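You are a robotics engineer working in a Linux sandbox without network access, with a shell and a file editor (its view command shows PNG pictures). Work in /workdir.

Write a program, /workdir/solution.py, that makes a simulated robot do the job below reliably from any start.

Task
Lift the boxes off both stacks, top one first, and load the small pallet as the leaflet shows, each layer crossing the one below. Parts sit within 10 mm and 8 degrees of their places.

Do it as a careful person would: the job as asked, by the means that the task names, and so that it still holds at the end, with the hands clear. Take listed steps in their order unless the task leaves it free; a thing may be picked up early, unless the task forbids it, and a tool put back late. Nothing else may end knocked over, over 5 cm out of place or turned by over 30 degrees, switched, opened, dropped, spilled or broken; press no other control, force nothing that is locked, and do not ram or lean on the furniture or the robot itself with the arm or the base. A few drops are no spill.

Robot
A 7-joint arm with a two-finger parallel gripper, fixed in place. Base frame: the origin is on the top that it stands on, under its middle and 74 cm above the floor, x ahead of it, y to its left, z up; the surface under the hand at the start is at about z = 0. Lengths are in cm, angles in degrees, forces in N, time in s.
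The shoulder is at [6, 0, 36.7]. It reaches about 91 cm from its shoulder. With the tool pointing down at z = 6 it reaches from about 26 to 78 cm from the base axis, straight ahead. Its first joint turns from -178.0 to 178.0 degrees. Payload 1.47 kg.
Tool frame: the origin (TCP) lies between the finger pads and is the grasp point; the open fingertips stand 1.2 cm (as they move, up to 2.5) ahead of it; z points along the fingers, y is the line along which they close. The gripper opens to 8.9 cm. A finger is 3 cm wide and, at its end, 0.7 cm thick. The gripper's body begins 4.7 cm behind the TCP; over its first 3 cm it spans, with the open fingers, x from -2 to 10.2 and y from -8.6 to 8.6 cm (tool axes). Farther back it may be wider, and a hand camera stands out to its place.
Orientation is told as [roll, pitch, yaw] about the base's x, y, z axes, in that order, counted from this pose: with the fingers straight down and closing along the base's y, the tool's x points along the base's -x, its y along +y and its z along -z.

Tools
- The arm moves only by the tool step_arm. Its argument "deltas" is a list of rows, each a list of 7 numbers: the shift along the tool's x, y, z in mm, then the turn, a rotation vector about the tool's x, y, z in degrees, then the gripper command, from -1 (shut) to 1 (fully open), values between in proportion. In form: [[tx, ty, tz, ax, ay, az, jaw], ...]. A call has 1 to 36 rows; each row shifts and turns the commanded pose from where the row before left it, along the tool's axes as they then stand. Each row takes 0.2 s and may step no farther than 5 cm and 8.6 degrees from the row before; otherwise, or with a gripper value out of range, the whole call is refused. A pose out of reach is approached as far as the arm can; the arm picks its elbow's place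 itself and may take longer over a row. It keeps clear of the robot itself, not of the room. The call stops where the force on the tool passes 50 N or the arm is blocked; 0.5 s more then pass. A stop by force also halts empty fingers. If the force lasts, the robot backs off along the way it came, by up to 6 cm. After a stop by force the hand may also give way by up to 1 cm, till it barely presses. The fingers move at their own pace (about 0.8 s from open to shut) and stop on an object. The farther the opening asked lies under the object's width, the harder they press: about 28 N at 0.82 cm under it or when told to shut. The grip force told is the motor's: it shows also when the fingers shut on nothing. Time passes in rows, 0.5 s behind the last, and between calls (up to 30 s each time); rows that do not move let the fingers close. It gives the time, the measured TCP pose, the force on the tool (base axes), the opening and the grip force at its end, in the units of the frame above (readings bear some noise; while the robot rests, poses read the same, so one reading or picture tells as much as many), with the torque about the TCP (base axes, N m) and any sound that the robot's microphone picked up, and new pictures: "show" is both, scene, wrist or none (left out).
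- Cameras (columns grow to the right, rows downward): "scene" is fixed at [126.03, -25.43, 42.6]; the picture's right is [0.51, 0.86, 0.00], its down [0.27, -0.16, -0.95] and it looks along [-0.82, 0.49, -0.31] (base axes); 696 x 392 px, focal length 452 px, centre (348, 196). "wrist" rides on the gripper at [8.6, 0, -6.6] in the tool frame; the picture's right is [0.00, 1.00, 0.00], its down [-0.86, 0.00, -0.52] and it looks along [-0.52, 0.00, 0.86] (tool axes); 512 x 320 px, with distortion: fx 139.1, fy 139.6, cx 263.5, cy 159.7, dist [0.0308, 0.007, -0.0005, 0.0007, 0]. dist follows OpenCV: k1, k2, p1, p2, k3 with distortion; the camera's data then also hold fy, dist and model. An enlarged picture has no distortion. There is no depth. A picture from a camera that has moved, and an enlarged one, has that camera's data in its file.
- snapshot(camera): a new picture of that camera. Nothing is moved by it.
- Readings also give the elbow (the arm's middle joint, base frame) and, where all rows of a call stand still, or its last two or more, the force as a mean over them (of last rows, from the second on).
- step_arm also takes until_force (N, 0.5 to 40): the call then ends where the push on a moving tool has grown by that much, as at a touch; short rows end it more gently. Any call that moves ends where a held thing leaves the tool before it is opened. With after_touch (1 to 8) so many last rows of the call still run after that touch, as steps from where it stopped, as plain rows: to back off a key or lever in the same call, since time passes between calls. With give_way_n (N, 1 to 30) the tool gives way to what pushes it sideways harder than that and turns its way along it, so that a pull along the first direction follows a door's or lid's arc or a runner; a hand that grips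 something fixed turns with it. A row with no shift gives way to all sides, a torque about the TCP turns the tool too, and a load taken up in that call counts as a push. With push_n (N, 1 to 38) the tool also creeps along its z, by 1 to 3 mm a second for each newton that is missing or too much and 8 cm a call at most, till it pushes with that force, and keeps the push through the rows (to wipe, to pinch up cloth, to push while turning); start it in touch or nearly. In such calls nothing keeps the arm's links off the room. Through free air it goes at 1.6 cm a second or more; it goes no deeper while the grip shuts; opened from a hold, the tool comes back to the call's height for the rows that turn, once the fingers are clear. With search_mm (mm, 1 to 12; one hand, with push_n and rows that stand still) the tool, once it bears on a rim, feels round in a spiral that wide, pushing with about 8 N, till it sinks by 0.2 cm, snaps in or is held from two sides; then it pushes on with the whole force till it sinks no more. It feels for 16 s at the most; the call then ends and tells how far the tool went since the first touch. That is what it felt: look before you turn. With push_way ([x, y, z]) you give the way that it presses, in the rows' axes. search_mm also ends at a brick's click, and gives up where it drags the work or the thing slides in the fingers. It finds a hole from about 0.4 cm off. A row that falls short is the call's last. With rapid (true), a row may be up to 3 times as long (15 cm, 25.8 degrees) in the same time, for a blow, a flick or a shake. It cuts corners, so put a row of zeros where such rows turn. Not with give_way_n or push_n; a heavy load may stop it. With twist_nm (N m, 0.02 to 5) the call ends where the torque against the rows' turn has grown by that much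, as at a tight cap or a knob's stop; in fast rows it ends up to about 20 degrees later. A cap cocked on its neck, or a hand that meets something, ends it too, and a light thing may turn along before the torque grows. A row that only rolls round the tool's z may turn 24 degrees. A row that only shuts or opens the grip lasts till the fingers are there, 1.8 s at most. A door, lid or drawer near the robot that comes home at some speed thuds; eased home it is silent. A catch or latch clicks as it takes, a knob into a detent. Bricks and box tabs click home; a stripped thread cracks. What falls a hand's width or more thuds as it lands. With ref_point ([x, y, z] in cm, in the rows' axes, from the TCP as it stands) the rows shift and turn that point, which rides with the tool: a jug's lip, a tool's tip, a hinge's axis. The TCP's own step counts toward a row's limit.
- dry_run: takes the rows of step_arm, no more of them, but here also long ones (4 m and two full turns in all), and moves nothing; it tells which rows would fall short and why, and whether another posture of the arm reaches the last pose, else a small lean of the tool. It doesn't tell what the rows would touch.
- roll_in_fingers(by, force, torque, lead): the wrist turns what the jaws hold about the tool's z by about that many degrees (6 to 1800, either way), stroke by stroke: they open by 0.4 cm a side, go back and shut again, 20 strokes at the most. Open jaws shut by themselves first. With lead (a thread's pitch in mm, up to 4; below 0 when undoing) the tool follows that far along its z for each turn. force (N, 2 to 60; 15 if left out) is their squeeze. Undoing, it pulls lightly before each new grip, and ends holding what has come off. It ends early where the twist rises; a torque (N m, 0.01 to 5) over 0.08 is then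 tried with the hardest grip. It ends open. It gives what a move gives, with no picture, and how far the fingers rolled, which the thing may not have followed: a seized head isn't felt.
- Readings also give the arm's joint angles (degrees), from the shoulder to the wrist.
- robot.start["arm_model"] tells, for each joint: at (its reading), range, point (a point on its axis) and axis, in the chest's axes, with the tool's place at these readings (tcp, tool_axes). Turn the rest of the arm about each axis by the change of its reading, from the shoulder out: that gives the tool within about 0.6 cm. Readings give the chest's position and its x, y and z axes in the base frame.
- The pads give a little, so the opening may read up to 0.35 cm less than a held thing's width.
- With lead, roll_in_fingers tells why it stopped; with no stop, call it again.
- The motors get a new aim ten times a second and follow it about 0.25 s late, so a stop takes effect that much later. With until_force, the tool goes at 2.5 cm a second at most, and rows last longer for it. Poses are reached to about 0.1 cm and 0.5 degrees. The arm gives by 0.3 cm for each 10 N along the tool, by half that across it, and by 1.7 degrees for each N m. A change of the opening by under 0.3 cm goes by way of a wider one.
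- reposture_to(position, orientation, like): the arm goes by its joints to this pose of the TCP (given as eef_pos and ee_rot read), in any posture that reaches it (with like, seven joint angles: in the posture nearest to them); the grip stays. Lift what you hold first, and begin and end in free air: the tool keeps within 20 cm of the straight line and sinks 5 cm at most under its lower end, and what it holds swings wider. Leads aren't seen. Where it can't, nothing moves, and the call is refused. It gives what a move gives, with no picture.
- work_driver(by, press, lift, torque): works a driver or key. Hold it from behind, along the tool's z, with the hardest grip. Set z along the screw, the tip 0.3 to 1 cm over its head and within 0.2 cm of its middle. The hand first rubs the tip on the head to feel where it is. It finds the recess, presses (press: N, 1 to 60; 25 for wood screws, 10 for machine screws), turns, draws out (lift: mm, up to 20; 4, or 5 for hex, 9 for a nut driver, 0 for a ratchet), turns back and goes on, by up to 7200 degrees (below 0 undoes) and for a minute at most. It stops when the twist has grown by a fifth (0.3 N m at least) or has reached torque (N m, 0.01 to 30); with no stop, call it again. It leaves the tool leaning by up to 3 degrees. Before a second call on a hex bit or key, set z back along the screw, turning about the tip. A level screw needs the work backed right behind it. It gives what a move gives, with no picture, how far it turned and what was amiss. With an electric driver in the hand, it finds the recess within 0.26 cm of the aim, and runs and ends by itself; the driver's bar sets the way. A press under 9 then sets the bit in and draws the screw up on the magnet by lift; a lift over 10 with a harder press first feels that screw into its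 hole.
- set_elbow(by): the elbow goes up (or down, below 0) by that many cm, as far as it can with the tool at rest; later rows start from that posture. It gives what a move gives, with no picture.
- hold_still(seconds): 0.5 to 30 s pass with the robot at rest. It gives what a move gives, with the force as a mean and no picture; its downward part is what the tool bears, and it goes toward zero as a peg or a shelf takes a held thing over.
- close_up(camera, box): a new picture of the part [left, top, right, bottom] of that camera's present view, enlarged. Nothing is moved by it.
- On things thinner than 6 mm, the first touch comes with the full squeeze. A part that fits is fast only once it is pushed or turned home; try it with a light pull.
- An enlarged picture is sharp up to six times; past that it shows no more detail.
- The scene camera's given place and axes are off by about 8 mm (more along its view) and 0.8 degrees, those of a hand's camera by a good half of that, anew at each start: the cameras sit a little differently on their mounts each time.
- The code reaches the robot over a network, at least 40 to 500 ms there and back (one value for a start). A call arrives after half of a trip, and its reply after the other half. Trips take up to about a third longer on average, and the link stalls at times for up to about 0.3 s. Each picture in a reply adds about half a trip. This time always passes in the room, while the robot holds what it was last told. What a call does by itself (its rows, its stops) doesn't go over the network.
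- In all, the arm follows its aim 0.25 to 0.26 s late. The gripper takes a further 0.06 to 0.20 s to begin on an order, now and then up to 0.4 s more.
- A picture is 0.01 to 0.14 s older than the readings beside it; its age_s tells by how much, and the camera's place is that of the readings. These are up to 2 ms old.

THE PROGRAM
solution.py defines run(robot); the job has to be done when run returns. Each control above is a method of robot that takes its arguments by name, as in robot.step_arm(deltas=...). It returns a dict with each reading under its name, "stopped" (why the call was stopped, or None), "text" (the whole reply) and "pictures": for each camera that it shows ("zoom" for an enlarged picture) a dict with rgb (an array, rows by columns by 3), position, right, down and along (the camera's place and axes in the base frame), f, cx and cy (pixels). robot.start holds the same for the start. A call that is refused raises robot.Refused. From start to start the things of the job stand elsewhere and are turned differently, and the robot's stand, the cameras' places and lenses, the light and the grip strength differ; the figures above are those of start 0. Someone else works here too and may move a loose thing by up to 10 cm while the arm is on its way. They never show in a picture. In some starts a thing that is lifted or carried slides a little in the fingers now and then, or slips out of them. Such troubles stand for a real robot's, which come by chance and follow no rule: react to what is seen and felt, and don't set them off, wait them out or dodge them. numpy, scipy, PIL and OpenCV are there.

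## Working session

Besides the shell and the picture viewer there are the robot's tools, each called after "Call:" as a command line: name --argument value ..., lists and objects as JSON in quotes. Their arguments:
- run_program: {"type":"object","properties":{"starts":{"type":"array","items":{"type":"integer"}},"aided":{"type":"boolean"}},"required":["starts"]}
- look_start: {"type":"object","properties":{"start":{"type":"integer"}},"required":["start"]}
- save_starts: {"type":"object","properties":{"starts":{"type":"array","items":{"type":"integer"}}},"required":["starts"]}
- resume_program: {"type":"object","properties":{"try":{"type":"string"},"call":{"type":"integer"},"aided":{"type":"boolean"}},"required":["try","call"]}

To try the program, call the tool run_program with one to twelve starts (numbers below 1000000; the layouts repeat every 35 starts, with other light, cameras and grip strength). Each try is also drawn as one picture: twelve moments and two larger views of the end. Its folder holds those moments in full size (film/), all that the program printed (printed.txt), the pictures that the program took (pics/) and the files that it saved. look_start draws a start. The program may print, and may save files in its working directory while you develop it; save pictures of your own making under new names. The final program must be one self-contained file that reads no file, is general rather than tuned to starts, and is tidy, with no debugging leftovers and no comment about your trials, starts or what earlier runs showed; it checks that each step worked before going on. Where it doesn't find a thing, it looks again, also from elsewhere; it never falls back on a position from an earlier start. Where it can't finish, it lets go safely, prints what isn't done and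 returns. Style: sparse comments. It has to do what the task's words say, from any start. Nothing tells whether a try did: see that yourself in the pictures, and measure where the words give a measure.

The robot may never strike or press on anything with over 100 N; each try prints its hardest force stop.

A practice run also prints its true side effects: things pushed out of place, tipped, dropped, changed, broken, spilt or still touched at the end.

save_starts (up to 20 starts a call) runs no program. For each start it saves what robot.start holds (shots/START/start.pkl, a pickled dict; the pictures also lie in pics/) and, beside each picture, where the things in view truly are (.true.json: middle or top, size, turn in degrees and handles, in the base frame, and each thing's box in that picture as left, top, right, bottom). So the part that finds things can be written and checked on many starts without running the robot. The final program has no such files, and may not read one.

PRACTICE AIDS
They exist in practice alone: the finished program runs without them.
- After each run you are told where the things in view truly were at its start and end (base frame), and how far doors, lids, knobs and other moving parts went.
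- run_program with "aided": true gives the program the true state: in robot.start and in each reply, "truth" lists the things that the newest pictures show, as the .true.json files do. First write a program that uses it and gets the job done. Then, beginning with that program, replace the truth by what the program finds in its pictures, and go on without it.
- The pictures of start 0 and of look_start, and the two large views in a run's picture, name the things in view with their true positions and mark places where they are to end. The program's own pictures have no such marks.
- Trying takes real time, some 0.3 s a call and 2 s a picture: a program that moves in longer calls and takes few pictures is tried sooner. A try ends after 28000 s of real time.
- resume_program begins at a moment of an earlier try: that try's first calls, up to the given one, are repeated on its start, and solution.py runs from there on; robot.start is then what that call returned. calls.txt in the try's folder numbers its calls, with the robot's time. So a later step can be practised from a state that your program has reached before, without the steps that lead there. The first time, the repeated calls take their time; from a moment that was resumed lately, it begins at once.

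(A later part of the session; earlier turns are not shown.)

```bash
cd /workdir; cat dev/p3_view.py dev/p4_eye.py
```

```text
# ---------------------------------------------------------------- pictures

# Logarithms of red and of blue over green, and how far they spread.
TINTS = {'table': (-0.30, 0.19, 0.085), 'pallet': (0.07, -0.17, 0.11), 'wide': (0.07, -0.31, 0.11),
         'leaflet': (0.0, -0.05, 0.11), 'brown': (0.23, -0.40, 0.13), 'white': (0.0, -0.03, 0.11),
         'green': (-0.57, -0.35, 0.22)}
ANY = np.eye(6)   # the ways in which a thing may be off
FLAT, PITCHED, ROLLED = ANY[[0, 1, 5]], ANY[[0, 2, 4]], ANY[[1, 2, 3]]


def tint_of(colours):
    logs = np.log(colours + 4)
    return logs[..., ::2] - logs[..., 1:2]


def plane(xs, ys, height):
    x, y = np.meshgrid(xs, ys)
    return np.stack([x, y, np.full(x.shape, float(height))], -1)


def mean_of_seen(values, unseen):
    return (np.nansum(values, 0) + 0.01 * unseen) / (np.isfinite(values).sum(0) + 0.01)


def rim(block, spacing=1.0):
    """Points along the edges of the upper face: their outward normals, their tangents and the side they are on.

    Where an end face is turned to the camera, its two flanks stand in for the faint edge above it.
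    """
    def along(half):
        return np.linspace(0.6 - half, half - 0.6, int(2 * half / spacing) + 1)

    a, b, c = block.half
    boards = [(x, 1.6) for x in np.linspace(-8.4, 8.4, 5)] if block.kind == 'pallet' else [(0, a)]
    rows = []
    for (middle, half), sign in itertools.product(boards, (-1, 1)):
        rows += [(middle + x, sign * b, c, 0, sign, 0, 1, 0, 0, sign + 2) for x in along(half)]
        if sign == block.end_seen:
            rows += [(sign * a, y * b, z, 0, y, 0, 0, 0, 1, sign + 1) for z in along(c)[1:] for y in (-1, 1)]
        else:
            rows += [(middle + sign * half, y, c, sign, 0, 0, 0, 1, 0, sign + 1) for y in along(b)]
    return np.split(np.array(rows), (3, 6, 9), axis=1)


class Camera:
    """What is learnt about the hand's camera: how it sits on its mount, and its colour cast."""

    def __init__(self):
        self.mount, self.cast = np.eye(4), np.zeros(2)

    def balance(self, image):
        """Takes the cast from the blue table top."""
        tints = tint_of(image[image[..., 2] > 50])
        blue = tints[tints[:, 1] - tints[:, 0] > 0.28]
        if len(blue) > 2000:
            self.cast = np.median(blue, 0) - TINTS['table'][:2]

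    def likeness(self, colours, kind):
        """Near white, colours may be washed out."""
        *tint, spread = TINTS[kind]
        seen, glare = tint_of(colours) - self.cast, np.clip(colours.max(-1, keepdims=True) / 40 - 4.4, 0, 1)
        off = np.min([np.linalg.norm(seen * (1 + boost * glare) - tint, axis=-1) for boost in (0, 0.4, 0.9)], 0) / spread
        lit = np.clip(colours[..., 1] / (40 if kind in ('white', 'leaflet') else 15) - 1, 0, 1)
        return lit / (1 + off ** 4 / 4)


class View:
    """A picture of the hand's camera. What the hand hides, or what lies outside, is not a number."""

    def __init__(self, picture, camera, tool, opening):
        self.camera, self.f = camera, picture['f']
        self.image = cv2.GaussianBlur(np.asarray(picture['rgb'], np.float32), (0, 0), 0.6)
        self.middle = np.array([picture['cx'], picture['cy']])
        self.nominal = shift(*picture['position'])
        self.nominal[:3, :3] = np.transpose([picture[axis] for axis in ('right', 'down', 'along')])
        rays = plane(*(np.arange(n) - c for n, c in zip(self.image.shape[1::-1], self.middle)), self.f)
        hand = [(shift(0, 0, -9), (4.6, 14, 9))]
        for side in (-1, 1) if opening > 7.5 else ():
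            hand += [(shift(0, side * (opening / 2 + 0.7), tip_ahead(opening) - 2.5), (3.4, 1.8, 5.6)),
                     (shift(0, side * (opening / 2 + 2.6), -4.6), (3, 4.4, 5))]
        for pose, size in hand:
            self.image[Block('hand', inv(self.pose) @ tool @ pose, size).hides(np.zeros(3), rays)] = np.nan

    @property
    def pose(self):
        return self.nominal @ self.camera.mount

    def pixels(self, points):
        local = (points - self.pose[:3, 3]) @ self.pose[:3, :3]
        return self.f * local[..., :2] / np.maximum(local[..., 2:], 1e-3) + self.middle

    def colours(self, points):
        pixels = np.clip(self.pixels(points), -9, 9999).astype(np.float32)
        return cv2.remap(self.image, pixels, None, cv2.INTER_LINEAR, borderValue=(np.nan,) * 3)

    def hidden(self, points, blocks):
        return np.any([block.hides(self.pose[:3, 3], points) for block in [TRUNK, *blocks]], 0)

    def likeness(self, points, kind, blocks):
        return np.where(self.hidden(points, blocks), np.nan, self.camera.likeness(self.colours(points), kind))

    def blueness(self, points, blocks):
        """Only the table is blue, and it stays so in the shade."""
        return np.where(self.hidden(points, blocks), np.nan, tint_of(self.colours(points))[..., 1] - self.camera.cast[1])

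    def marks(self, block, poses, margin, spacing=1.0):
        """For each pose and each point of the rim: is the right colour inside and another outside?"""
        points, normals, *_ = rim(block, spacing)
        inner, outer = (self.colours(apply(poses, points + way * margin * normals)) for way in (-1, 1))
        contrast = np.linalg.norm(inner - outer, axis=-1) / (np.linalg.norm(inner, axis=-1) + 20)
        return self.camera.likeness(inner, block.kind) * np.minimum(contrast / 0.16, 1)

    def edges(self, block, reach, others):
        """Where the rim is seen: its points, their pixels, and the weighted directions across it."""
        points, normals, tangents, _ = rim(block, 0.5)
        steps = np.arange(-reach - 0.3, reach + 0.31, 0.04)
        across = apply(block.pose, points[:, None] + steps[:, None] * normals[:, None])
        colours = self.colours(across)
        usable = np.isfinite(colours).all((1, 2)) & ~self.hidden(across[:, 0], others)
        colours = np.nan_to_num(colours)
        own = colours[:, :5].mean(1, keepdims=True)
        slope = np.linalg.norm(ndimage.gaussian_filter1d(colours, 1.5, axis=1, order=1, mode='nearest'), axis=-1)
        slope /= np.linalg.norm(own, axis=-1) + 20
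        foreign = np.linalg.norm(colours - own, axis=-1) / (np.linalg.norm(colours, axis=-1) + 20)
        passed = np.pad(np.maximum.accumulate(foreign, 1), ((0, 0), (5, 0)))[:, :-5]
        peaks = (slope == ndimage.maximum_filter1d(slope, 5, axis=1)) & (np.abs(steps) < reach)
        best = np.arange(len(points)), (peaks * np.sqrt(slope) * np.exp(-passed / 0.15 - (steps / reach) ** 2 / 2)).argmax(1)
        weights = usable * peaks[best] * np.minimum(slope[best] / 0.012, 1) * self.camera.likeness(own[:, 0], block.kind)
        along = self.pixels(apply(block.pose, points + 0.1 * tangents)) - self.pixels(apply(block.pose, points))
        along /= np.linalg.norm(along, axis=1, keepdims=True) + 1e-9
        keep = weights > 0.1
        return points[keep], self.pixels(across[best])[keep], (along[:, ::-1] * (1, -1) * weights[:, None])[keep]


def match(block, poses, views, margin, spacing=1.0):
    """How well the block's upper face shows at each of the poses."""
    marks = mean_of_seen([view.marks(block, poses, margin, spacing) for view in views], 0.3)
    by_side = np.array([marks[:, rim(block, spacing)[3][:, 0] == side].mean(1) for side in range(4)])
    return (2 * marks.mean(1) + by_side.mean(0) + by_side.min(0)) / 4


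def support(block, views, others):
    """The share of its rim that shows where it should, of what the views can see."""
    points = apply(block.pose, rim(block)[0])
    marks = np.array([np.where(view.hidden(points, others), np.nan, view.marks(block, block.pose[None], 0.3)[0])
                      for view in views])
    return np.nansum(marks) / max(np.isfinite(marks).sum(), 0.4 * len(points))


def adjust(blocks, seen, ways=FLAT, camera=None):
    """Moves the blocks, and the camera on its mount if one is given, till their rims lie on the edges seen."""
    poses, mount = [block.pose for block in blocks], camera and camera.mount

    def misses(change):
        for block, pose, own in zip(blocks, poses, change.reshape(-1, len(ways))):
            block.pose = pose @ nudge(own @ ways)
        if camera:
            camera.mount = mount @ nudge(change[-6:])
        return np.concatenate([((view.pixels(apply(block.pose, points)) - pixels) * square).sum(1)
                               for view, block, points, pixels, square in seen] + [0.3 * change])

    pixels_per_cm = np.mean([view.f / np.linalg.norm(view.pose[:3, 3] - block.centre) for view, block, *_ in seen])
    start = np.zeros(len(ways) * len(blocks) + 6 * bool(camera))
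    misses(optimize.least_squares(misses, start, loss='cauchy', f_scale=max(0.1 * pixels_per_cm, 0.5), max_nfev=25).x)


def refine(block, views, others, ways):
    for reach in (0.5, 0.35, 0.3):
        adjust([block], [(view, block, *view.edges(block, reach, others)) for view in views], ways)
    return support(block, views, others)


def locate(block, views, others, spans=(1.5, 1.5, 8), ways=FLAT):
    """Looks for the block about its pose and moves it there. Tells how well it shows."""
    tries = np.array(list(itertools.product(*(np.linspace(-span, span, 11) for span in spans))))
    scores = match(block, block.pose @ nudge(tries @ ways), views, 0.3, block.half[1] / 4)
    near = (np.abs(tries - tries[scores.argmax()]) <= 0.5 * np.array(spans)).all(1)
    block.pose = block.pose @ nudge(np.average(tries, 0, near * np.exp((scores - scores.max()) / 0.02)) @ ways)
    return refine(block, views, others, ways)


def best_of(fits):
    return max(fits, key=lambda fit: fit[0])


def scan(shape, views, others, allowed):
    """Things like the shape, at its height and slant but anywhere on the table, each with how well it shows."""
    step = 1.5 if shape.kind == 'leaflet' else 0.5
    face = apply(shape.pose, shape.half[None] * (0, 0, 1))[0]
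    grid = plane(np.arange(-45, 100, step), np.arange(-90, 90, step), face[2])
    share = mean_of_seen([view.likeness(grid, shape.kind, others) for view in views], 0.3)
    share = ndimage.uniform_filter(share, int(1.3 * shape.half[1] / step))
    spots, share = grid[allowed(grid)], share[allowed(grid)]
    spots = spots[share > np.clip(share.max(initial=0) - 0.3, 0.4, 0.55)]
    if not len(spots):
        return []
    poses, upright = nudge(np.pad(spots, ((0, 0), (0, 3)))), shift(*-face) @ shape.pose
    turns = [turn('z', yaw) @ upright for yaw in range(0, 360 if tilt_of(upright) > 1 else 180, 4)]
    scores = np.array([match(shape, poses @ turned, views, 0.9 * step, shape.half[1] / 2.5) for turned in turns])
    best, found = scores.max(0), []
    while best.max() > 0.45 and len(found) < 6:
        i = best.argmax()
        block = Block(shape.kind, poses[i] @ turns[scores[:, i].argmax()], 2 * shape.half)
        best[block.distance(spots) < 0.1 + 2 * step] = 0
        ways = np.array([np.kron(np.eye(2), upright[:3, :3].T) @ way for way in FLAT])
        found.append((locate(block, views, others, (2 * step, 2 * step, 4), ways), block))
    return sorted(found, key=lambda entry: -entry[0])


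# ---------------------------------------------------------------- finding things

class Eye:
    SURE = 0.6

    def __init__(self, arm, room):
        self.arm, self.room, self.camera = arm, room, Camera()
        self.views, self.just_found = [], None

    def look(self):
        rows, columns = self.arm.robot.start['pictures']['wrist']['rgb'].shape[:2]
        picture = self.arm.robot.close_up(camera='wrist', box=[0, 0, columns, rows])['pictures']['zoom']
        return View(picture, self.camera, self.arm.pose, self.arm.opening)

    def look_at(self, point, distance, twist=0):
        """A list with one view from above the point, or with none where the arm can't get there."""
        arm = self.arm
        for slant in (0, 12, -12, 24, -24, 36, -36):
            pose = (shift(*point) @ turn('z', bearing(point)) @ turn('y', -slant) @ turn('z', twist)
                    @ shift(-7, 0, distance) @ turn('y', -15) @ turn('z', 180) @ DOWN)
            if not 2 < arm.model.spare_reach(pose) < 38 or radius(pose[:3, 3]) < 25 or pose[2, 3] < self.room.skyline() + 6:
                continue
            _, trails = arm.options([[pose]])
            ease = arm.model.ease(trails, self.room, hand_spheres(OPEN))
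            for i in np.argsort(np.abs(trails[:, 0, 2]) / 50 - np.minimum(ease, 4)):
                if ease[i] > 1 and arm.travel(trails[i, 0]):
                    return [self.look()]
        return []

    def sweep(self, point):
        """Views of the point, and then of ever more of the table around it."""
        yield from self.look_at(point * (1, 1, 0), 48)
        for reach, twist, angle in itertools.product((50, 72, 32), (0, 90), (-35, 35, 0)):
            spot = shift(SHOULDER[0]) @ turn('z', bearing(point) + angle) @ shift(reach)
            yield from self.look_at(spot[:3, 3], 48, twist)

    def vacant(self, points):
        gaps = [block.distance(points - (0, 0, 1)) for block in self.room.blocks()]
        return (radius(points) < 92) & (self.room.table.distance(points) < 0) & (np.min(gaps, 0) > -0.1)

    def survey(self):
        pallet = self.find_pallet()
        self.room.things.append(pallet)
        for angle in (-35, 35):
            self.views += self.look_at((shift(SHOULDER[0]) @ turn('z', bearing(pallet.centre) + angle) @ shift(52))[:3, 3], 48)
        self.map_table(pallet)
        wide, = self.find([Block('wide', shift(z=16.9))], 1, pallet.centre)
        self.room.things += self.columns_under(wide)
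        tops = self.find_columns(pallet.centre)
        blocks = [pallet, wide, *tops]
        adjust(blocks, [(view, block, *view.edges(block, 0.3, self.room.blocks(block)))
                        for view in self.views for block in blocks], camera=self.camera)

    def find_pallet(self):
        """Finds the pallet, and from several views of it how the camera sits on its mount."""
        ahead = shift(SHOULDER[0]) @ turn('z', bearing(self.arm.pose[:3, 3])) @ shift(48)
        for first in self.sweep(ahead[:3, 3]):
            self.camera.balance(first.image)
            for score, pallet in scan(Block('pallet', shift(z=1.55)), [first], STAND, self.vacant)[:1]:
                if score < self.SURE:
                    continue
                self.views, seen = [first], []
                for twist in (90, 0, -90):
                    self.views += self.look_at(pallet.centre, 32, twist)
                for view in self.views:
                    own = Block('pallet', pallet.pose)
                    if locate(own, [view], STAND, (2, 2, 4)) > self.SURE:
                        seen.append((view, pallet, *view.edges(own, 0.3, STAND)))
                if len(seen) > 2:
                    adjust([pallet], seen, camera=self.camera)
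                    return pallet
        raise Trouble('the pallet was not found')

    def map_table(self, pallet):
        """Finds the leaflet, the table's outline and the wall, which stands on the leaflet's side."""
        sheet, more = Block('leaflet', shift(z=13.3) @ turn('x', 60)), self.sweep(pallet.centre)
        while True:
            found = scan(sheet, self.views, STAND, lambda points: np.linalg.norm(points - pallet.centre, axis=-1) < 60)
            if found and found[0][0] > self.SURE:
                break
            self.views.append(next(more, None))
            if self.views[-1] is None:
                raise Trouble('the leaflet was not found')
        leaflet = found[0][1]
        frame = shift(z=-pallet.centre[2]) @ pallet.pose
        frame = frame @ turn('z', 180 * ((leaflet.centre - pallet.centre) @ frame[:3, 1] < 0))
        grid = plane(np.arange(-110, 110), np.arange(-70, 110), 0)
        blue = np.any([view.likeness(apply(frame, grid), 'table', STAND) > 0.6 for view in self.views], 0)
        patches = ndimage.label(ndimage.binary_opening(blue, np.ones((3, 3))))[0]
        top = grid[patches == np.bincount(patches[patches > 0]).argmax()]
        low, high = top.min(0), np.maximum(top.max(0), apply(inv(frame), leaflet.centre[None])[0] + (0, 15, 0))
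        self.room.bare = apply(frame, top)
        self.room.table = Block('table', frame @ shift(*(low + high) / 2), high - low + (10, 0, 200))
        self.room.fixtures += [leaflet, Block('wall', frame @ shift(0, high[1] + 5), (240, 10, 130))]

    def columns_under(self, wide):
        """The two columns run one way or the other: the table can't show through the right pair."""
        pairs = [[Block('brown', wide.pose @ turn('z', angle) @ shift(0, y, -4.9)) for y in (-4.65, 4.65)]
                 for angle in (0, 90)]
        blue = []
        for pair in pairs:
            points = np.array([apply(shift(z=height - 9.6) @ box.pose, box.skin((27, 12, 1)) * 0.97)
                               for box in pair for height in (0.1, 0.5, 1, 2, 4, 7, 10)])
            blue.append(sum((view.blueness(points, STAND) > 0.1).sum() for view in self.views))
        return [box for pair, count in zip(pairs, blue) if count < 2 * min(blue) + 10
                for top in pair for box in [top, *self.column_under(top)]]

    @staticmethod
    def column_under(top):
        return [Block(kind, shift(z=-4.8 * level) @ top.pose) for level, kind in enumerate(LAYERS) if level]

    def find_columns(self, point):
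        tops = self.find([Block('brown', shift(z=12))], 2, point)
        for top in tops:
            self.room.things += self.column_under(top)
        return tops

    def uncover(self, point):
        """Enters the columns that the wide box has stood on."""
        self.room.things = [thing for thing in self.room.things
                            if thing.kind not in LAYERS or np.linalg.norm((thing.centre - point)[:2]) > 8]
        self.views = []
        self.find_columns(point)

    def find(self, shapes, count, point):
        """Picks things like the shapes out from afar, checks each from close by and enters it in the room."""
        found, more = [], self.sweep(point)
        while True:
            hits = [hit for shape in shapes if self.views
                    for hit in scan(shape, self.views[-8:], self.room.blocks(), self.vacant)]
            for score, block in sorted(hits, key=lambda hit: -hit[0])[:count + 1]:
                if score > 0.5 and self.vacant(block.centre) and self.check(block):
                    self.room.things.append(block)
                    found.append(block)
                    if len(found) == count:
                        return found
            self.views.append(next(more, None))
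            if self.views[-1] is None:
                raise Trouble(f'a {shapes[0].kind} box was not found')

    def look_down(self, point, distance, twist=0):
        """Two views from above the point, a little apart."""
        distance, aside = max(distance, self.room.skyline() + 10 - point[2]), 6 * turn('z', bearing(point))[:3, 1]
        return self.look_at(point + aside, distance, twist) + self.look_at(point - aside, distance, twist)

    def check(self, box):
        for twist in (0, 90):
            views = self.look_down(box.centre, 20 + box.half[1], twist)
            self.views += views
            if views and self.confirm(box, views):
                return True
        return False

    def confirm(self, box, views):
        """Tells whether the box shows about where it is thought to be, and if so puts its pose right."""
        seen, others = Block(box.kind, box.pose), self.room.blocks(box)
        fits = [(locate(seen, views, others), seen)]
        if fits[0][0] < 0.85:
            for along in (-6, -3, 3, 6):
                slid = Block(box.kind, seen.pose @ shift(along))
                fits.append((locate(slid, views, others) - 0.05, slid))
            for ways in (PITCHED, ROLLED) if len(views) > 1 else ():
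                tilted = Block(box.kind, seen.pose)
                locate(tilted, views, others, (2, 2, 25), ways)
                score = refine(tilted, views, others, ANY) - 0.1
                fits.append((score * (steps_needed(seen.pose, tilted.pose, 1, 6) > 1), tilted))
        score, seen = best_of(fits)
        if score > self.SURE:
            box.pose = seen.pose
        return score > self.SURE

    def recover(self, box):
        """Finds a box again that may have been moved or have fallen."""
        self.views, self.just_found = [], box
        if self.check(box):
            return
        below = self.room.beneath(box)
        self.room.things.remove(box)
        floors = {0.0} | {round(thing.top, 1) for thing in self.room.things if not self.room.covered(thing)}
        try:
            seen, = self.find([Block(box.kind, shift(z=floor + box.half[2])) for floor in floors], 1, box.centre)
            self.room.things.remove(seen)
        finally:
            self.room.things.append(box)
        if abs(seen.top - box.top) < 1 and np.linalg.norm(seen.centre - box.centre) > 3 and box.centre[2] > 3:
            for thing in below:
                thing.pose = seen.pose @ inv(box.pose) @ thing.pose
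        box.pose = seen.pose

    def face(self, kind, pose, size):
        """The true pose of a face that should lie there, square to the fingers; None if it doesn't show."""
        def guess(x=0.0, z=0.0):
            beyond = apply(inv(pose), views[0].pose[None, :3, 3])[0, 0] - x
            return Block(kind, pose @ shift(x, 0, z), size, np.sign(beyond) * (abs(beyond) > size[0] / 2 + 1.5))

        views = [self.look()]
        same, near = guess(), guess()
        fits = [(support(same, views, []) + 0.12, same), (refine(near, views, [], PITCHED) + 0.06, near)]
        for x, z, slant, doubt in [(0, 0, 10, 0), (0, -1.8, 10, 0.04), (0, 0, 30, 0.08),
                                   *((x, 0, 10, 0.1) for x in (-3, 3, -6, 6))]:
            if best_of(fits)[0] < 1 - doubt:
                off = guess(x, z)
                fits.append((locate(off, views, [], (1.5, 1, slant), PITCHED) - doubt, off))
        score, seen = best_of(fits)
        return seen.pose if score > self.SURE else None
```

```bash
cd /workdir; cat dev/p5_plan.py dev/p6_job.py
```

```text
# ---------------------------------------------------------------- planning

class WideMove:
    """One way to take the wide box by an edge and to lay it down, far edge first.

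    The box's frame is turned so that the hand comes along its x.
    """
    FACE = shift(-7) @ turn('z', 90) @ turn('x', -90)
    CREEP = 0.25   # the far edge slides on while the near one comes down

    def __init__(self, source, hold, place, tilt):
        self.source, self.hold, self.place, self.tilt = source, hold, place, tilt

    @property
    def depth(self):
        return 9.5 + apply(self.hold, np.array([[x, 0, tip_ahead(5)] for x in (-1.5, 1.5)]))[:, 0].max()

    @property
    def take(self):
        return self.source @ self.hold

    @property
    def before(self):
        return self.take @ shift(z=-self.depth - 3)

    @property
    def land(self):
        return self.tipped(self.tilt) @ self.hold

    def tipped(self, angle):
        return self.place @ shift(9.5 - self.CREEP, 0, -2.5) @ turn('y', angle) @ shift(-9.5, 0, 2.5)

    def opened(self, pose, opening, before=5):
        """The pose that leaves the lower fingertip where it is while the hand opens."""
        return pose @ shift(0, np.sign(self.hold[2, 1]) * (opening - before) / 2, tip_ahead(before) - tip_ahead(opening))

    def lowering(self, pose):
        """The near edge goes down its arc on the lower finger, which then draws out."""
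        height = self.depth * np.sin(np.radians(self.tilt)) + 0.9
        angles = np.linspace(self.tilt, np.degrees(np.arcsin(height / 19)), 5)
        arc = np.vstack([apply(self.tipped(angle), np.array([[-9.5, 0, -2.5]])) for angle in angles])
        stops = [shift(*(point - arc[0])) @ pose for point in arc[1:]]
        return stops + [shift(*(-(self.depth + 1.5) * self.place[:3, 0])) @ stops[-1]]

    @property
    def route(self):
        *_, low, out = self.lowering(self.opened(self.land, OPEN))
        return [raised(self.before, 28), self.before, self.take, raised(self.take, 25),
                shift(z=12) @ self.land, self.land, low, out, raised(out, 22)]


def best_first(arm, choices, but, spheres=None, sideways=False):
    """Of (merit, route, label), those that the arm can follow: their labels and first postures, the best first."""
    if not choices:
        return []
    which, trails = arm.options([route for _, route, _ in choices], sideways)
    ease = arm.model.ease(trails, arm.room, spheres, but)
    merit = np.array([choices[i][0] for i in which]) + np.minimum(ease, 4) - np.abs(np.diff(trails, axis=1)).sum((1, 2)) / 400
    return [(choices[which[i]][2], trails[i, 0]) for i in np.argsort(-merit) if ease[i] > 0.5]


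def plan_wide(arm, room, box, place):
    hand, choices = hand_spheres(OPEN), []
    for side, skew, roll in itertools.product(range(0, 360, 90), (0, -20, 20, -38, 38), (-90, 90)):
        source = box.pose @ turn('z', side)
        depths = np.arange(2.6 - 1.5 * abs(np.sin(np.radians(skew))), 1.3, -0.1)
        holds = np.array([shift(depth - 9.5) @ turn('z', skew) @ shift(-tip_ahead(5)) @ turn('y', 90) @ turn('z', roll)
                          for depth in depths])
        lower_tip = np.array([[x, -np.sign(roll) * 3.2, tip_ahead(5), 0] for x in (-1.5, 0, 1.5)])
        fits = np.minimum(room.clearance(source @ holds, lower_tip, [box]) + 0.3,
                          room.clearance(source @ holds, hand[BEHIND_PADS])) > 0.7
        if not fits.any():
            continue
        depth, hold = depths[fits][0], holds[fits][0]
        laden = np.vstack([hand[BEHIND_PADS], np.pad(apply(inv(hold), box.skin((5, 5, 2))), ((0, 0), (0, 1)))])
        for heading, tilt in itertools.product(range(0, 360, 90), (24, 33, 42)):
            move = WideMove(source, hold, place @ turn('z', heading), tilt)
            route = move.route
            if arm.model.spare_reach(np.array(route)).min() < 0.5:
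                continue
            gap = min(room.clearance(line(*route[:2]), hand).min(),
                      room.clearance(line(*route[1:4]), hand[BEHIND_PADS], [box]).min(),
                      room.clearance(line(*route[3:6], count=7), laden, [box, *room.of_kind('pallet')]).min(),
                      room.clearance(line(*route[5:]), hand[BEHIND_PADS], [box]).min())
            if gap > 0.5:
                choices.append((2 * min(gap, 2) + 2 * depth - abs(skew) / 30 - tilt / 15, route, move))
    return best_first(arm, sorted(choices, key=lambda choice: -choice[0])[:60], [box], sideways=True)


def plan_push(arm, room, box, pushes):
    """Ways to slide the box with the flanks of the fingers.

    A push is told by its merit, the place where the upper edge is to end (x leads into the box) and its length.
    """
    opening = OPEN if box.kind == 'wide' else 3.5
    hand, choices = hand_spheres(opening), []
    for (merit, edge, length), lean, flip in itertools.product(pushes, (0, 20, 40, 52, 60), (0, 180)):
        end = edge @ turn('y', lean) @ shift(-1.5, 0, tip_ahead(opening) - 3.4 + lean / 28) @ turn('z', flip) @ DOWN
        start = shift(*(-(length + 1 - lean / 120) * edge[:3, 0])) @ end
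        route = [arm.at_height(start, room.skyline() + 4), shift(z=4) @ start, start, end]
        gap = min(room.clearance(line(*route), hand, [box]).min(), room.clearance(line(*route[:3]), hand[BEHIND_PADS]).min())
        if gap > 0.6 and arm.model.spare_reach(np.array(route)).min() > 0.3:
            choices.append((merit + min(gap, 2) - lean / 20, route, (opening, *route[1:])))
    return best_first(arm, choices, [box], hand[HOUSING])


def plan_centring(arm, room, box, place):
    """The wide box is pushed on the side that sticks out most."""
    pushes = []
    for side in range(0, 360, 90):
        frame = place @ turn('z', side)
        seen = inv(frame) @ box.pose
        excess = 4.8 * abs(np.sin(np.radians(wrap(yaw_of(seen), 90)))) - seen[0, 3]
        pushes += [(10 * excess, frame @ shift(-9.5, seen[1, 3], 2.5), excess)] * int(excess > 0.25)
    return plan_push(arm, room, box, pushes)


def plan_freeing(arm, room, box, places):
    """A carton on the table that the hand can't take is slid to where it can."""
    home, pushes = box.pose, []
    body = np.pad(box.skin((9, 5, 1)), ((0, 0), (0, 1)))
    for side, length in itertools.product(range(4), (5, 9, 14)):
        frame = home @ turn('z', 90 * side) @ shift(length)
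        box.pose = frame @ turn('z', -90 * side)
        gaps = room.clearance(line(home, box.pose, count=9), body, [box])
        if gaps.min() > min(gaps[0] - 0.2, 0.5) and room.table.distance(box.centre) < -8 and plan_carton(arm, room, box, places):
            pushes.append((-length / 2, frame @ shift(-box.half[side % 2], 0, 2.4), length))
    box.pose = home
    return plan_push(arm, room, box, pushes)


def slots(pallet, kind):
    corner = shift(LAYERS[kind] * (5.6 + GAP) / 2, (13 + GAP) / 2, 4.15 + 4.8 * ORDER.index(kind))
    return [pallet.pose @ turn('z', angle) @ corner for angle in range(0, 360, 90)]


def misfit(box, place):
    """Up to 1 counts as well placed."""
    angle = wrap(yaw_of(box.pose) - yaw_of(place), 90 if box.kind == 'wide' else 180)
    return max(np.linalg.norm(box.centre - place[:3, 3]) / 0.45, abs(angle) / 3.5, tilt_of(box.pose) / 6)


class Grip:
    """A way to take a carton from above: off its middle, pitched along it and rolled across it."""

    def __init__(self, offset, flip, pitch, roll):
        self.offset, self.roll, self.side = offset, roll, np.sign(roll) or 1
        self.lean = turn('y', pitch) @ turn('z', flip) @ DOWN
        deepest, slope = 4.2 - 1.5 * np.sin(np.radians(abs(pitch))), np.radians(abs(roll))
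        self.overlap = min(3.2, deepest * np.cos(slope) - 5.6 * np.sin(slope))
        weak = max(0, 2.4 - self.overlap)
        self.cost = abs(offset) * (0.5 + 2 * weak) + (pitch / 25) ** 2 + abs(pitch) / 30 + abs(roll) / 3 + 3 * weak
        self.take, self.hold = self.pose(roll), self.pose(0)

    def width(self, roll):
        return (5.6 + self.overlap * np.sin(np.radians(abs(roll)))) / np.cos(np.radians(roll))

    def pose(self, roll):
        """The tool in the carton's frame. A carton taken aslant swings flat about its upper edge."""
        width = self.width(roll)
        return (shift(self.offset, 2.8 * self.side, 2.4) @ turn('x', roll) @ shift(0, -self.side * width / 2, -self.overlap)
                @ self.lean @ shift(z=-tip_ahead(width)))

    def held(self, opening):
        rolls = np.linspace(0, abs(self.roll), 9)
        return self.pose(self.side * np.interp(opening + 0.05, self.width(rolls), rolls))

    def suits(self, kind):
        """It has to bear the carton's torque, and the camera has to see the carton's top."""
        return (self.overlap > 0.55 and abs(self.offset) * WEIGHTS[kind] < 5.4 * self.overlap
                and apply(self.hold, CAMERA)[0, 2] > 4.4)


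def either_way(*values):
    return [0] + [sign * value for value in values for sign in (1, -1)]


GRIPS = list(itertools.starmap(Grip, itertools.product(either_way(1.8, 3, 4.5), (0, 180), either_way(15, 30, 45),
                                                       either_way(8, 14, 19, 23, 26, 29, 32))))


def carry_height(room, box, start, end):
    """How high the middle of the carton has to pass over what lies along its way."""
    way = np.array([(*point, z) for point in np.linspace(start[:2, 3], end[:2, 3], 16) for z in range(2, 28, 4)])
    near = [block.top for block in room.blocks(box) if block.top < 35 and block.distance(way).min() < 9]
    return max(near + [start[2, 3] - 2.4, end[2, 3] - 2.4]) + 4.9


def plan_carton(arm, room, box, places):
    """Ways to bring the carton to one of the places, the best first: the grip, the place and the first posture."""
    grips = [grip for grip in GRIPS if grip.suits(box.kind)]
    takes, holds = box.pose @ np.array([grip.take for grip in grips]), np.array([grip.hold for grip in grips])
    hand, fingers = hand_spheres(OPEN), hand_spheres(8.0)[PADS]

    def strain(poses, backs):
        but = [box] + [thing for thing in room.things if thing.top < poses[0, 2, 3] - 1]
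        gap = np.min([np.minimum(room.clearance(poses @ shift(z=-back), fingers, but) + 0.4,
                                 room.clearance(poses @ shift(z=-back), hand[BEHIND_PADS], [box] * (poses is not takes)))
                      for back in backs], 0)
        spare = arm.model.spare_reach(poses)
        return np.where((gap > 0.6) & (spare > 0.3),
                        3 * np.maximum(0, 1.5 - gap) + np.maximum(0, 2 - spare) + np.maximum(0, spare - 42), np.inf)

    ends = [place @ turn('z', end) for place in places for end in (0, 180)]
    twists = [abs(wrap(yaw_of(end) - bearing(end[:3, 3]) - yaw_of(box.pose) + bearing(box.centre))) for end in ends]
    inboard = takes[:, :3, 0] @ turn('z', bearing(box.centre))[:3, 0] < -0.5
    costs = np.array([strain(end @ holds, [0]) + twist / 120 + (radius(box.centre) > FAR) * radius(end[:3, 3]) / 4
                      for end, twist in zip(ends, twists)])
    costs += strain(takes, [0, 4, 8]) + inboard + [grip.cost for grip in grips]
    costs[costs > np.sort(costs, axis=0)[1]] = np.inf
    order = np.argsort(costs, axis=None)[:min(np.isfinite(costs).sum(), 400)]
    found = []
    for first in range(0, len(order), 25):
        batch, routes = list(zip(*np.unravel_index(order[first:first + 25], costs.shape))), []
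        if found and found[0][0] < costs[batch[0]] + 0.5:
            break
        for e, g in batch:
            take, put, height = takes[g], ends[e] @ holds[g], carry_height(room, box, box.pose, ends[e])
            routes.append([arm.at_height(take @ shift(z=-8.5), room.skyline() + 4), take @ shift(z=-8.5), take,
                           arm.at_height(take, take[2, 3] + height - box.centre[2]),
                           shift(z=height - ends[e][2, 3]) @ put, put, put @ shift(z=-8)])
        which, trails = arm.options(routes)
        for i, trail, ease in zip(which, trails, arm.model.ease(trails, room, hand[HOUSING], [box])):
            e, g = batch[i]
            if ease > 0.3:
                cost = costs[e, g] + 2 * max(0, 2.5 - ease) + np.abs(trail[:, [2, 6]]).max(0).sum() / 300
                found.append((cost, (grips[g], ends[e]), trail[0]))
        found.sort(key=lambda entry: entry[0])
    return [entry[1:] for entry in found]


# ---------------------------------------------------------------- the job

class Job:
    def __init__(self, robot):
        self.room = Room()
        self.arm = Arm(robot, self.room)
        self.eye = Eye(self.arm, self.room)
        self.undone = list(ORDER)

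    @property
    def pallet(self):
        return self.room.of_kind('pallet')[0]

    def work(self):
        self.eye.survey()
        source = self.load_wide()
        self.undone.remove('wide')
        self.eye.uncover(source)
        for kind in LAYERS:
            self.load_layer(kind)
            self.undone.remove(kind)

    def begin(self, plans):
        """Takes the hand to the start of the best plan that it can get to."""
        for plan, posture in plans:
            if self.arm.travel(posture):
                return plan
        raise Trouble('the arm has no way to get at a box')

    def let_go(self):
        """Sets down what the hand may hold, draws it back and opens it."""
        arm = self.arm
        if arm.holds(5):
            arm.move(shift(z=3 - arm.aim[2, 3]) @ arm.aim, step=0.5, until_force=3)
            arm.grip(8.0)
        arm.move(arm.aim @ shift(z=-6), step=1.5, until_force=15)
        arm.grip(OPEN)

    def load_wide(self):
        """Gives the place that the wide box came from."""
        box, place = self.room.of_kind('wide')[0], self.pallet.pose @ shift(z=4.05)
        source = box.centre
        for attempt in range(9):
            try:
                if box.top > 12:
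                    self.carry_wide(box, place)
                else:
                    self.push(plan_centring(self.arm, self.room, box, place))
            except Trouble:
                self.let_go()
            self.eye.recover(box)
            if misfit(box, place) < 1 + attempt / 12:
                return source
            source = box.centre if box.top > 12 else source
        raise Trouble('the wide box does not lie at its place')

    def carry_wide(self, box, place):
        arm = self.arm
        move = self.begin(plan_wide(arm, self.room, box, place))
        arm.go(move.before)
        arm.settle(move.before)
        face = self.eye.face('wide', move.source @ move.FACE, FLANK)
        if face is None or steps_needed(face, move.source @ move.FACE, 1, 5) > 1:
            raise Trouble('the wide box is not where it was')
        arm.go(move.take, step=1, until_force=8)
        arm.grip(0)
        arm.go(shift(z=1.5) @ move.take, step=0.5)
        arm.go(raised(move.take, 25), step=2.5)
        self.feel_wide(move)
        arm.go(shift(z=12) @ move.land, step=2.5)
        box.pose = move.place
        self.feel_wide(move)
        arm.go(shift(z=2.5) @ move.land, step=2.5)
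        arm.move(shift(z=-2) @ move.land, step=0.3, until_force=1.5)
        arm.grip(5.6)
        openings = list(np.linspace(5.6, OPEN, 9)[1:])
        arm.play([move.opened(arm.aim, opening, 5.6) for opening in openings], openings)
        *arc, out = move.lowering(arm.aim)
        arm.move(*arc, step=0.7, until_force=6)
        arm.go(out, step=0.6)
        arm.go(raised(out, 22))

    def feel_wide(self, move):
        """Finds out how the wide box sits in the fingers."""
        if not self.arm.holds(5):
            raise Trouble('the wide box is not in the hand')
        expected = self.arm.pose @ inv(move.hold) @ move.FACE
        face = self.eye.face('wide', expected, FLANK)
        if face is not None and steps_needed(face, expected, 0.4, 2) > 1:
            move.hold = move.FACE @ inv(face) @ self.arm.pose

    def push(self, plans):
        arm = self.arm
        arm.jaw, above, start, end = self.begin(plans)
        arm.go(above, above, step=2)
        arm.go(start, step=1, until_force=5)
        arm.settle(start)
        arm.go(end, end, step=0.4, until_force=12)
        arm.go(shift(z=4) @ between(end, start, 0.5), step=1)

    def load_layer(self, kind):
        boxes, places = self.room.of_kind(kind), slots(self.pallet, kind)
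        tries = dict.fromkeys(boxes, 0)
        for _ in range(24):
            if kind == 'white':
                self.draw_in()
            tasks = self.tasks(tries, places)
            if not tasks:
                self.inspect(boxes)
                tasks = self.tasks(tries, places)
                if not tasks:
                    return
            plans = ((box, plan_carton(self.arm, self.room, box, free)) for box, free in tasks)
            box, plans = next(((box, ways) for box, ways in plans if ways), (None, []))
            if not plans:
                self.free([(box, free) for box, free in tasks if box.top < 6])
                continue
            tries[box] += min(misfit(box, slot) for slot in places) < 4
            if not self.bring(box, plans):
                self.inspect([other for other in boxes if other is not box and self.pallet.distance(other.centre * (1, 1, 0)) < 3])
        raise Trouble(f'the {kind} boxes do not sit at their places')

    def bring(self, box, plans):
        grip, place = self.begin(plans)
        try:
            self.carry_carton(box, grip, place)
            return True
        except Trouble:
            self.let_go()
            self.eye.recover(box)
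            return False

    def draw_in(self):
        """A bottom carton that lies far out is set down nearer, before the load grows into the arm's way."""
        for box in self.room.of_kind('green'):
            if radius(box.centre) > FAR and not self.room.covered(box):
                ring = [shift(SHOULDER[0]) @ turn('z', bearing(box.centre) + angle) @ shift(reach, 0, 2.4) @ turn('z', 90)
                        for angle in either_way(*range(6, 45, 6)) for reach in (62, 54, 46)]
                spots = [spot for spot in ring if self.room.is_open(spot[:3, 3])][:4]
                plans = spots and plan_carton(self.arm, self.room, box, spots)
                if plans:
                    self.bring(box, plans)

    def free(self, tasks):
        for box, places in tasks:
            plans = plan_freeing(self.arm, self.room, box, places)
            if plans:
                try:
                    self.push(plans)
                except Trouble:
                    self.let_go()
                box.pose = shift(*(plans[0][0][3] - plans[0][0][2])[:3, 3] * 0.8) @ box.pose
                return self.eye.recover(box)
        raise Trouble('the hand has no way to get at a box')

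    def tasks(self, tries, places):
        """The cartons that have yet to be moved, the most urgent first, each with the places open to it."""
        loose, free, crooked = list(tries), [], []
        for place in places:
            box = min(tries, key=lambda box: misfit(box, place))
            if misfit(box, place) > 6:
                free.append(place)
                continue
            loose.remove(box)
            if misfit(box, place) > 1 + 0.25 * tries[box]:
                crooked.append((box, [place]))
        loose.sort(key=lambda box: min(np.linalg.norm((box.centre - self.pallet.centre)[:2]), 90 - radius(box.centre)))
        return crooked + [(box, free) for box in loose]

    def inspect(self, boxes):
        views = self.eye.look_down(np.append(self.pallet.centre[:2], boxes[0].top), 22) if boxes else []
        for box in boxes:
            if not (views and self.eye.confirm(box, views)):
                self.eye.recover(box)

    def carry_carton(self, box, grip, place):
        arm, planned = self.arm, box.pose
        arm.jaw = OPEN if grip.roll else 8.0
        arm.go(planned @ grip.take @ shift(z=-8.5))
        trusted, self.eye.just_found = self.eye.just_found is box, None
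        if not (self.eye.confirm(box, [self.eye.look()]) or trusted):
            raise Trouble('the carton is not where it was')
        if steps_needed(planned, box.pose, 0.8, 4) > 1:
            return
        take, height = box.pose @ grip.take, carry_height(self.room, box, box.pose, place) + 2
        arm.go(take @ shift(z=-6))
        arm.go(take, step=1.2, until_force=8)
        arm.settle(take)
        arm.grip(0)
        if not arm.holds(5.6):
            raise Trouble('the fingers did not get the carton')
        arm.go(box.pose @ shift(0, -grip.roll / 16, 2.5) @ grip.take, step=0.8)
        arm.go(arm.at_height(take, take[2, 3] + height - box.centre[2]), step=2.5)
        hold = self.feel_carton(box, grip.held(arm.opening))
        outward, source = (place - self.pallet.pose)[:2, 3], box.pose
        for goal, margin in ((place, 0.45), (place, 1.5), (source, 0)):
            arm.go(raised(goal, height) @ hold)
            box.pose = goal
            hold = self.feel_carton(box, hold)
            if self.lay(goal @ hold, shift(*(margin * outward / np.linalg.norm(outward)))):
                break
            arm.go(raised(arm.aim, height + hold[2, 3]), step=1.5)
        if goal is source or not self.eye.confirm(box, [self.eye.look()]):
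            raise Trouble('the carton did not get to its place')

    def feel_carton(self, box, hold):
        """Finds out how the carton sits in the fingers."""
        if not self.arm.holds(5.6):
            raise Trouble('the carton is not in the hand')
        expected = self.arm.pose @ inv(hold)
        top = self.eye.face(box.kind, expected, LID)
        return hold if top is None or steps_needed(top, expected, 0.35, 2.5) < 1 else inv(top) @ self.arm.pose

    def lay(self, put, outside):
        """Comes down a little outside the place, slides in, and lets go once the carton is borne there."""
        arm, low = self.arm, shift(z=0.8) @ put
        arm.go(shift(z=5) @ outside @ low)
        if not arm.move(outside @ low, step=1, until_force=5):
            if arm.aim[2, 3] > low[2, 3] + 2:
                return False
            low = raised(low, arm.aim[2, 3] + 0.6)
        if not arm.move(low, step=0.5, until_force=12):
            return False
        arm.settle(low)
        if arm.move(shift(z=-3) @ arm.aim, step=0.25, until_force=2.5):
            return False
        arm.grip(8.0)
        arm.go(put @ shift(z=-8), step=2)
        return True


def run(robot):
    job = Job(robot)
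    try:
        job.work()
    except (Trouble, robot.Refused) as trouble:
        job.let_go()
        print(f"Stopped: {trouble}. Not done: loading the {', '.join(job.undone)} boxes.")
    job.arm.move(job.arm.at_height(job.arm.aim, 36), until_force=15)
```

```bash
cd /workdir; cat dev/g.sh dev/b.sh dev/mm.sh dev/x_dev.py; ps aux | grep -i mock | head; ls tmp | head -80; ls -la tmp/mock_all.txt
```

```text
#!/bin/sh
for r in /workdir/runs/$1*; do echo "== $(basename $r) refused $(grep -c refused $r/log.txt) carries $(grep -c ' carry_carton ' $r/log.txt) $(cat $r/printed.txt | head -2)"; grep -E "!!|stop:|END|Trace| push |VERDICT" $r/log.txt | sed 's/ mount.*//' | cut -c1-${2:-200} | head -${3:-14}; done
#!/bin/sh
python3 /workdir/dev/build.py p1_geo p2_arm p3_view p4_eye p5_plan p6_job "$@" && python3 -c "import ast;ast.parse(open('/workdir/solution.py').read())"
#!/bin/sh
# mm.sh EVENTS K...
ev=$1; shift; cp /workdir/solution.py /workdir/tmp/mock_solution.py
echo "$@" | tr ' ' '\n' | OMP_NUM_THREADS=1 xargs -P2 -n1 python3 /workdir/dev/mock.py "$ev" 2>&1 | cut -c1-260


# DEV harness
import pickle, time, traceback
np.set_printoptions(precision=2, suppress=True, linewidth=250)
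KIND={'wide':'wide','brow':'brown','whit':'white','gree':'green','smal':'pallet'}
class D: f=None; truth=[]; pics=[]; arm=None; fits=[]; last={}
def log(*a):
    print('%.0f'%D.arm.reading['clock'],*a,file=D.f,flush=True)
def truth_err(kind,pose,size=None):
    if kind=='wide' and size is not None and size[1]<3: pose=pose@inv(WideMove.FACE)
    T=[t for t in D.truth if KIND.get(t['name'][:4])==kind]
    if not T: return 'no truth'
    t=min(T,key=lambda t:np.linalg.norm(t['centre']-pose[:3,3]))
    e=pose[:3,3]-t['centre']
    return 'err %.2f %s yaw %.1f tilt %.0f/%s'%(np.linalg.norm(e),e,wrap(yaw_of(pose)-t['yaw'],90 if kind=='wide' else 180),tilt_of(pose),t['tilt'])
_look=Eye.look
def look(self):
    rows, columns = self.arm.robot.start['pictures']['wrist']['rgb'].shape[:2]
    r=self.arm.robot.close_up(camera='wrist', box=[0, 0, columns, rows]); D.truth=r.get('truth',[])
    p=r['pictures']['zoom']; D.pics.append((p,self.arm.pose,self.arm.opening,D.truth,self.arm.reading['clock']))
    v=View(p,self.camera,self.arm.pose,self.arm.opening); v.n=len(D.pics)-1
    return v
Eye.look=look
_locate=locate
def locate(block,views,others,spans=(1.5,1.5,8),ways=FLAT):
    p0=block.pose; s=_locate(block,views,others,spans,ways)
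    import sys
    who=sys._getframe(1).f_code.co_name
    if who!='scan' or s>0.5:
        d=difference(p0,block.pose)
        log('    %s<%s %s pic %s sup %.2f moved %s %s | %s'%(who,sys._getframe(2).f_code.co_name,block.kind,[v.n for v in views],s,d[0]@p0[:3,:3],d[1].round(0),truth_err(block.kind,block.pose,block.half) if who!='scan' else block.centre))
    if who!='scan':
        c=views[0].camera
        D.fits.append(dict(who=who+'<'+sys._getframe(2).f_code.co_name,kind=block.kind,size=2*block.half,start=p0,end=block.pose,pics=[v.n for v in views],others=[(o.kind,o.pose,2*o.half) for o in others],spans=spans,ways=ways,mount=c.mount,cast=c.cast,sup=s))
    return s
def traced(cls,name,describe=lambda *a:''):
    f=getattr(cls,name)
    def g(self,*a,**k):
        log(name,describe(self,*a))
        try: return f(self,*a,**k)
        except Trouble as e:
            if not getattr(e,'told',0):
                e.told=1; r=D.arm.reading; tb=traceback.extract_tb(e.__traceback__)
                log('!! TROUBLE',e,'|',[t.line[:60] for t in tb if t.name not in('g','go')][-1],r['eef_pos'],'o',r['opening'],'F',r['contact_force'],r.get('sound',''))
            raise
    setattr(cls,name,g)
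traced(Job,'carry_carton',lambda s,b,g,p:'%s %s o%g R%d p%.0f -> %s q %s'%(b.kind,b.centre,g.offset,g.roll,np.degrees(np.arcsin(-g.lean[0,2])),p[:2,3],D.arm.joints[0].round().astype(int)))
for n in('carry_wide','push','let_go','inspect','load_wide','load_layer'): traced(Job,n)
for n in('survey','recover','find','map_table'): traced(Eye,n)
_begin=Job.begin
def begin(self,plans):
    p=_begin(self,plans)
    if isinstance(p,WideMove): log('   wide plan depth %.1f tilt %d skew %.0f heading %.0f'%(p.depth,p.tilt,np.degrees(np.arctan2(p.hold[1,2],p.hold[0,2])),wrap(yaw_of(p.place)-yaw_of(self.pallet.pose))),D.arm.joints[0].round())
    return p
Job.begin=begin
_play=Arm.play
def play(self,poses,jaws=None,**k):
    ok=_play(self,poses,jaws,**k); r=self.reading
    if r.get('sound') or (not ok and k.get('until_force',9)>2.6): log('      stop:',(r['stopped'] or '')[:70],r['eef_pos'],'goal',poses[-1][:3,3],'F',r['contact_force'],'o',r['opening'],r.get('sound') or '')
    return ok
Arm.play=play
_init=Job.__init__
class Spy:
    def __init__(s,r): s.r=r
    def __getattr__(s,n): return getattr(s.r,n)
    def reposture_to(s,**k):
        try: return s.r.reposture_to(**k)
        except s.r.Refused as e:
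            log('      refused',str(e)[:200],D.arm.joints[0].round(),np.round(k['like']),np.round(k['position'])); raise
def init(self,robot):
    _init(self,Spy(robot)); D.arm=self.arm; D.job=self
Job.__init__=init
def verdict(robot):
    T={}
    for src in [p[3] for p in D.pics[:8]]+[robot.snapshot(camera='scene').get('truth',[])]:
        for t in src:
            if 'pallet' in t['name'][:12] and 'leaf' not in t['name']: T['pallet']=t
    if not T: return
    pal=Block('pallet',shift(*T['pallet']['centre'])@turn('z',T['pallet']['yaw'])); out=[]
    S=robot.snapshot(camera='scene').get('truth',[])+robot.snapshot(camera='wrist').get('truth',[])
    for kind in ORDER:
        places=[pal.pose@shift(z=4.05)] if kind=='wide' else [s@shift(-LAYERS[kind]*0.125,-0.125) for s in slots(pal,kind)]
        seen=[t for t in S if KIND.get(t['name'][:4])==kind]; es=[]
        for p in places:
            t=min(seen,key=lambda t:np.linalg.norm(t['centre']-p[:3,3]),default=None)
            es.append('-' if t is None else '%.2f/%.0f'%(np.linalg.norm((t['centre']-p[:3,3])[:2])+max(0,abs(t['centre'][2]-p[2,3])-.3),abs(wrap(t['yaw']-yaw_of(p),90 if kind=='wide' else 180))+t['tilt']))
        out.append(kind[0]+' '+' '.join(es))
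    log('VERDICT pallet',(D.job.pallet.centre-pal.centre)[:2],' | '.join(out))
_run=run
def run(robot):
    D.f=open('log.txt','w'); D.pics=[]; D.fits=[]; t=time.process_time()
    try: _run(robot)
    except Exception as e: log(traceback.format_exc()); print('CRASH',repr(e)[:100])
    finally:
        try: verdict(robot)
        except Exception as e: log('no verdict',repr(e))
        c=D.job.eye.camera; log('END cpu %.0f pics %d'%(time.process_time()-t,len(D.pics)),D.job.undone,'mount',*difference(np.eye(4),c.mount),'cast',c.cast,[(b.kind,b.centre,2*b.half) for b in D.job.room.fixtures[2:]+[D.job.room.table]])
        pickle.dump((D.pics,D.fits),open('pics.pkl','wb'))
agent     2734  0.0  0.0   3528  2412 ?        S    14:47   0:00 xargs -P2 -n1 python3 /workdir/dev/mock.py {}
agent     3206  0.0  0.0   4320  2732 ?        S    15:16   0:00 grep -i mock
a.png
a.txt
b.txt
dbg.py
dbg2.py
dbg3.py
dr.py
gb.pkl
k0.py
lay.py
lay2.py
lf.py
m0
m0.png
m1
m1.png
m10
m11
m12
m13
m14
m15
m16
m17
m18
m19
m2
m20
m21
m22
m23
m24
m25
m26
m27
m28
m29
m3
m30
m31
m4
m5
m6
m7
m8
m9
mock_all.txt
mock_solution.py
mont.py
ov.py
p3_old.py
raw.py
s.png
sol_par.py
sv.py
t.py
t_par.py
tm.py
v.py
-rw-r--r-- 1 agent agent 0 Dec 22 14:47 tmp/mock_all.txt
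```

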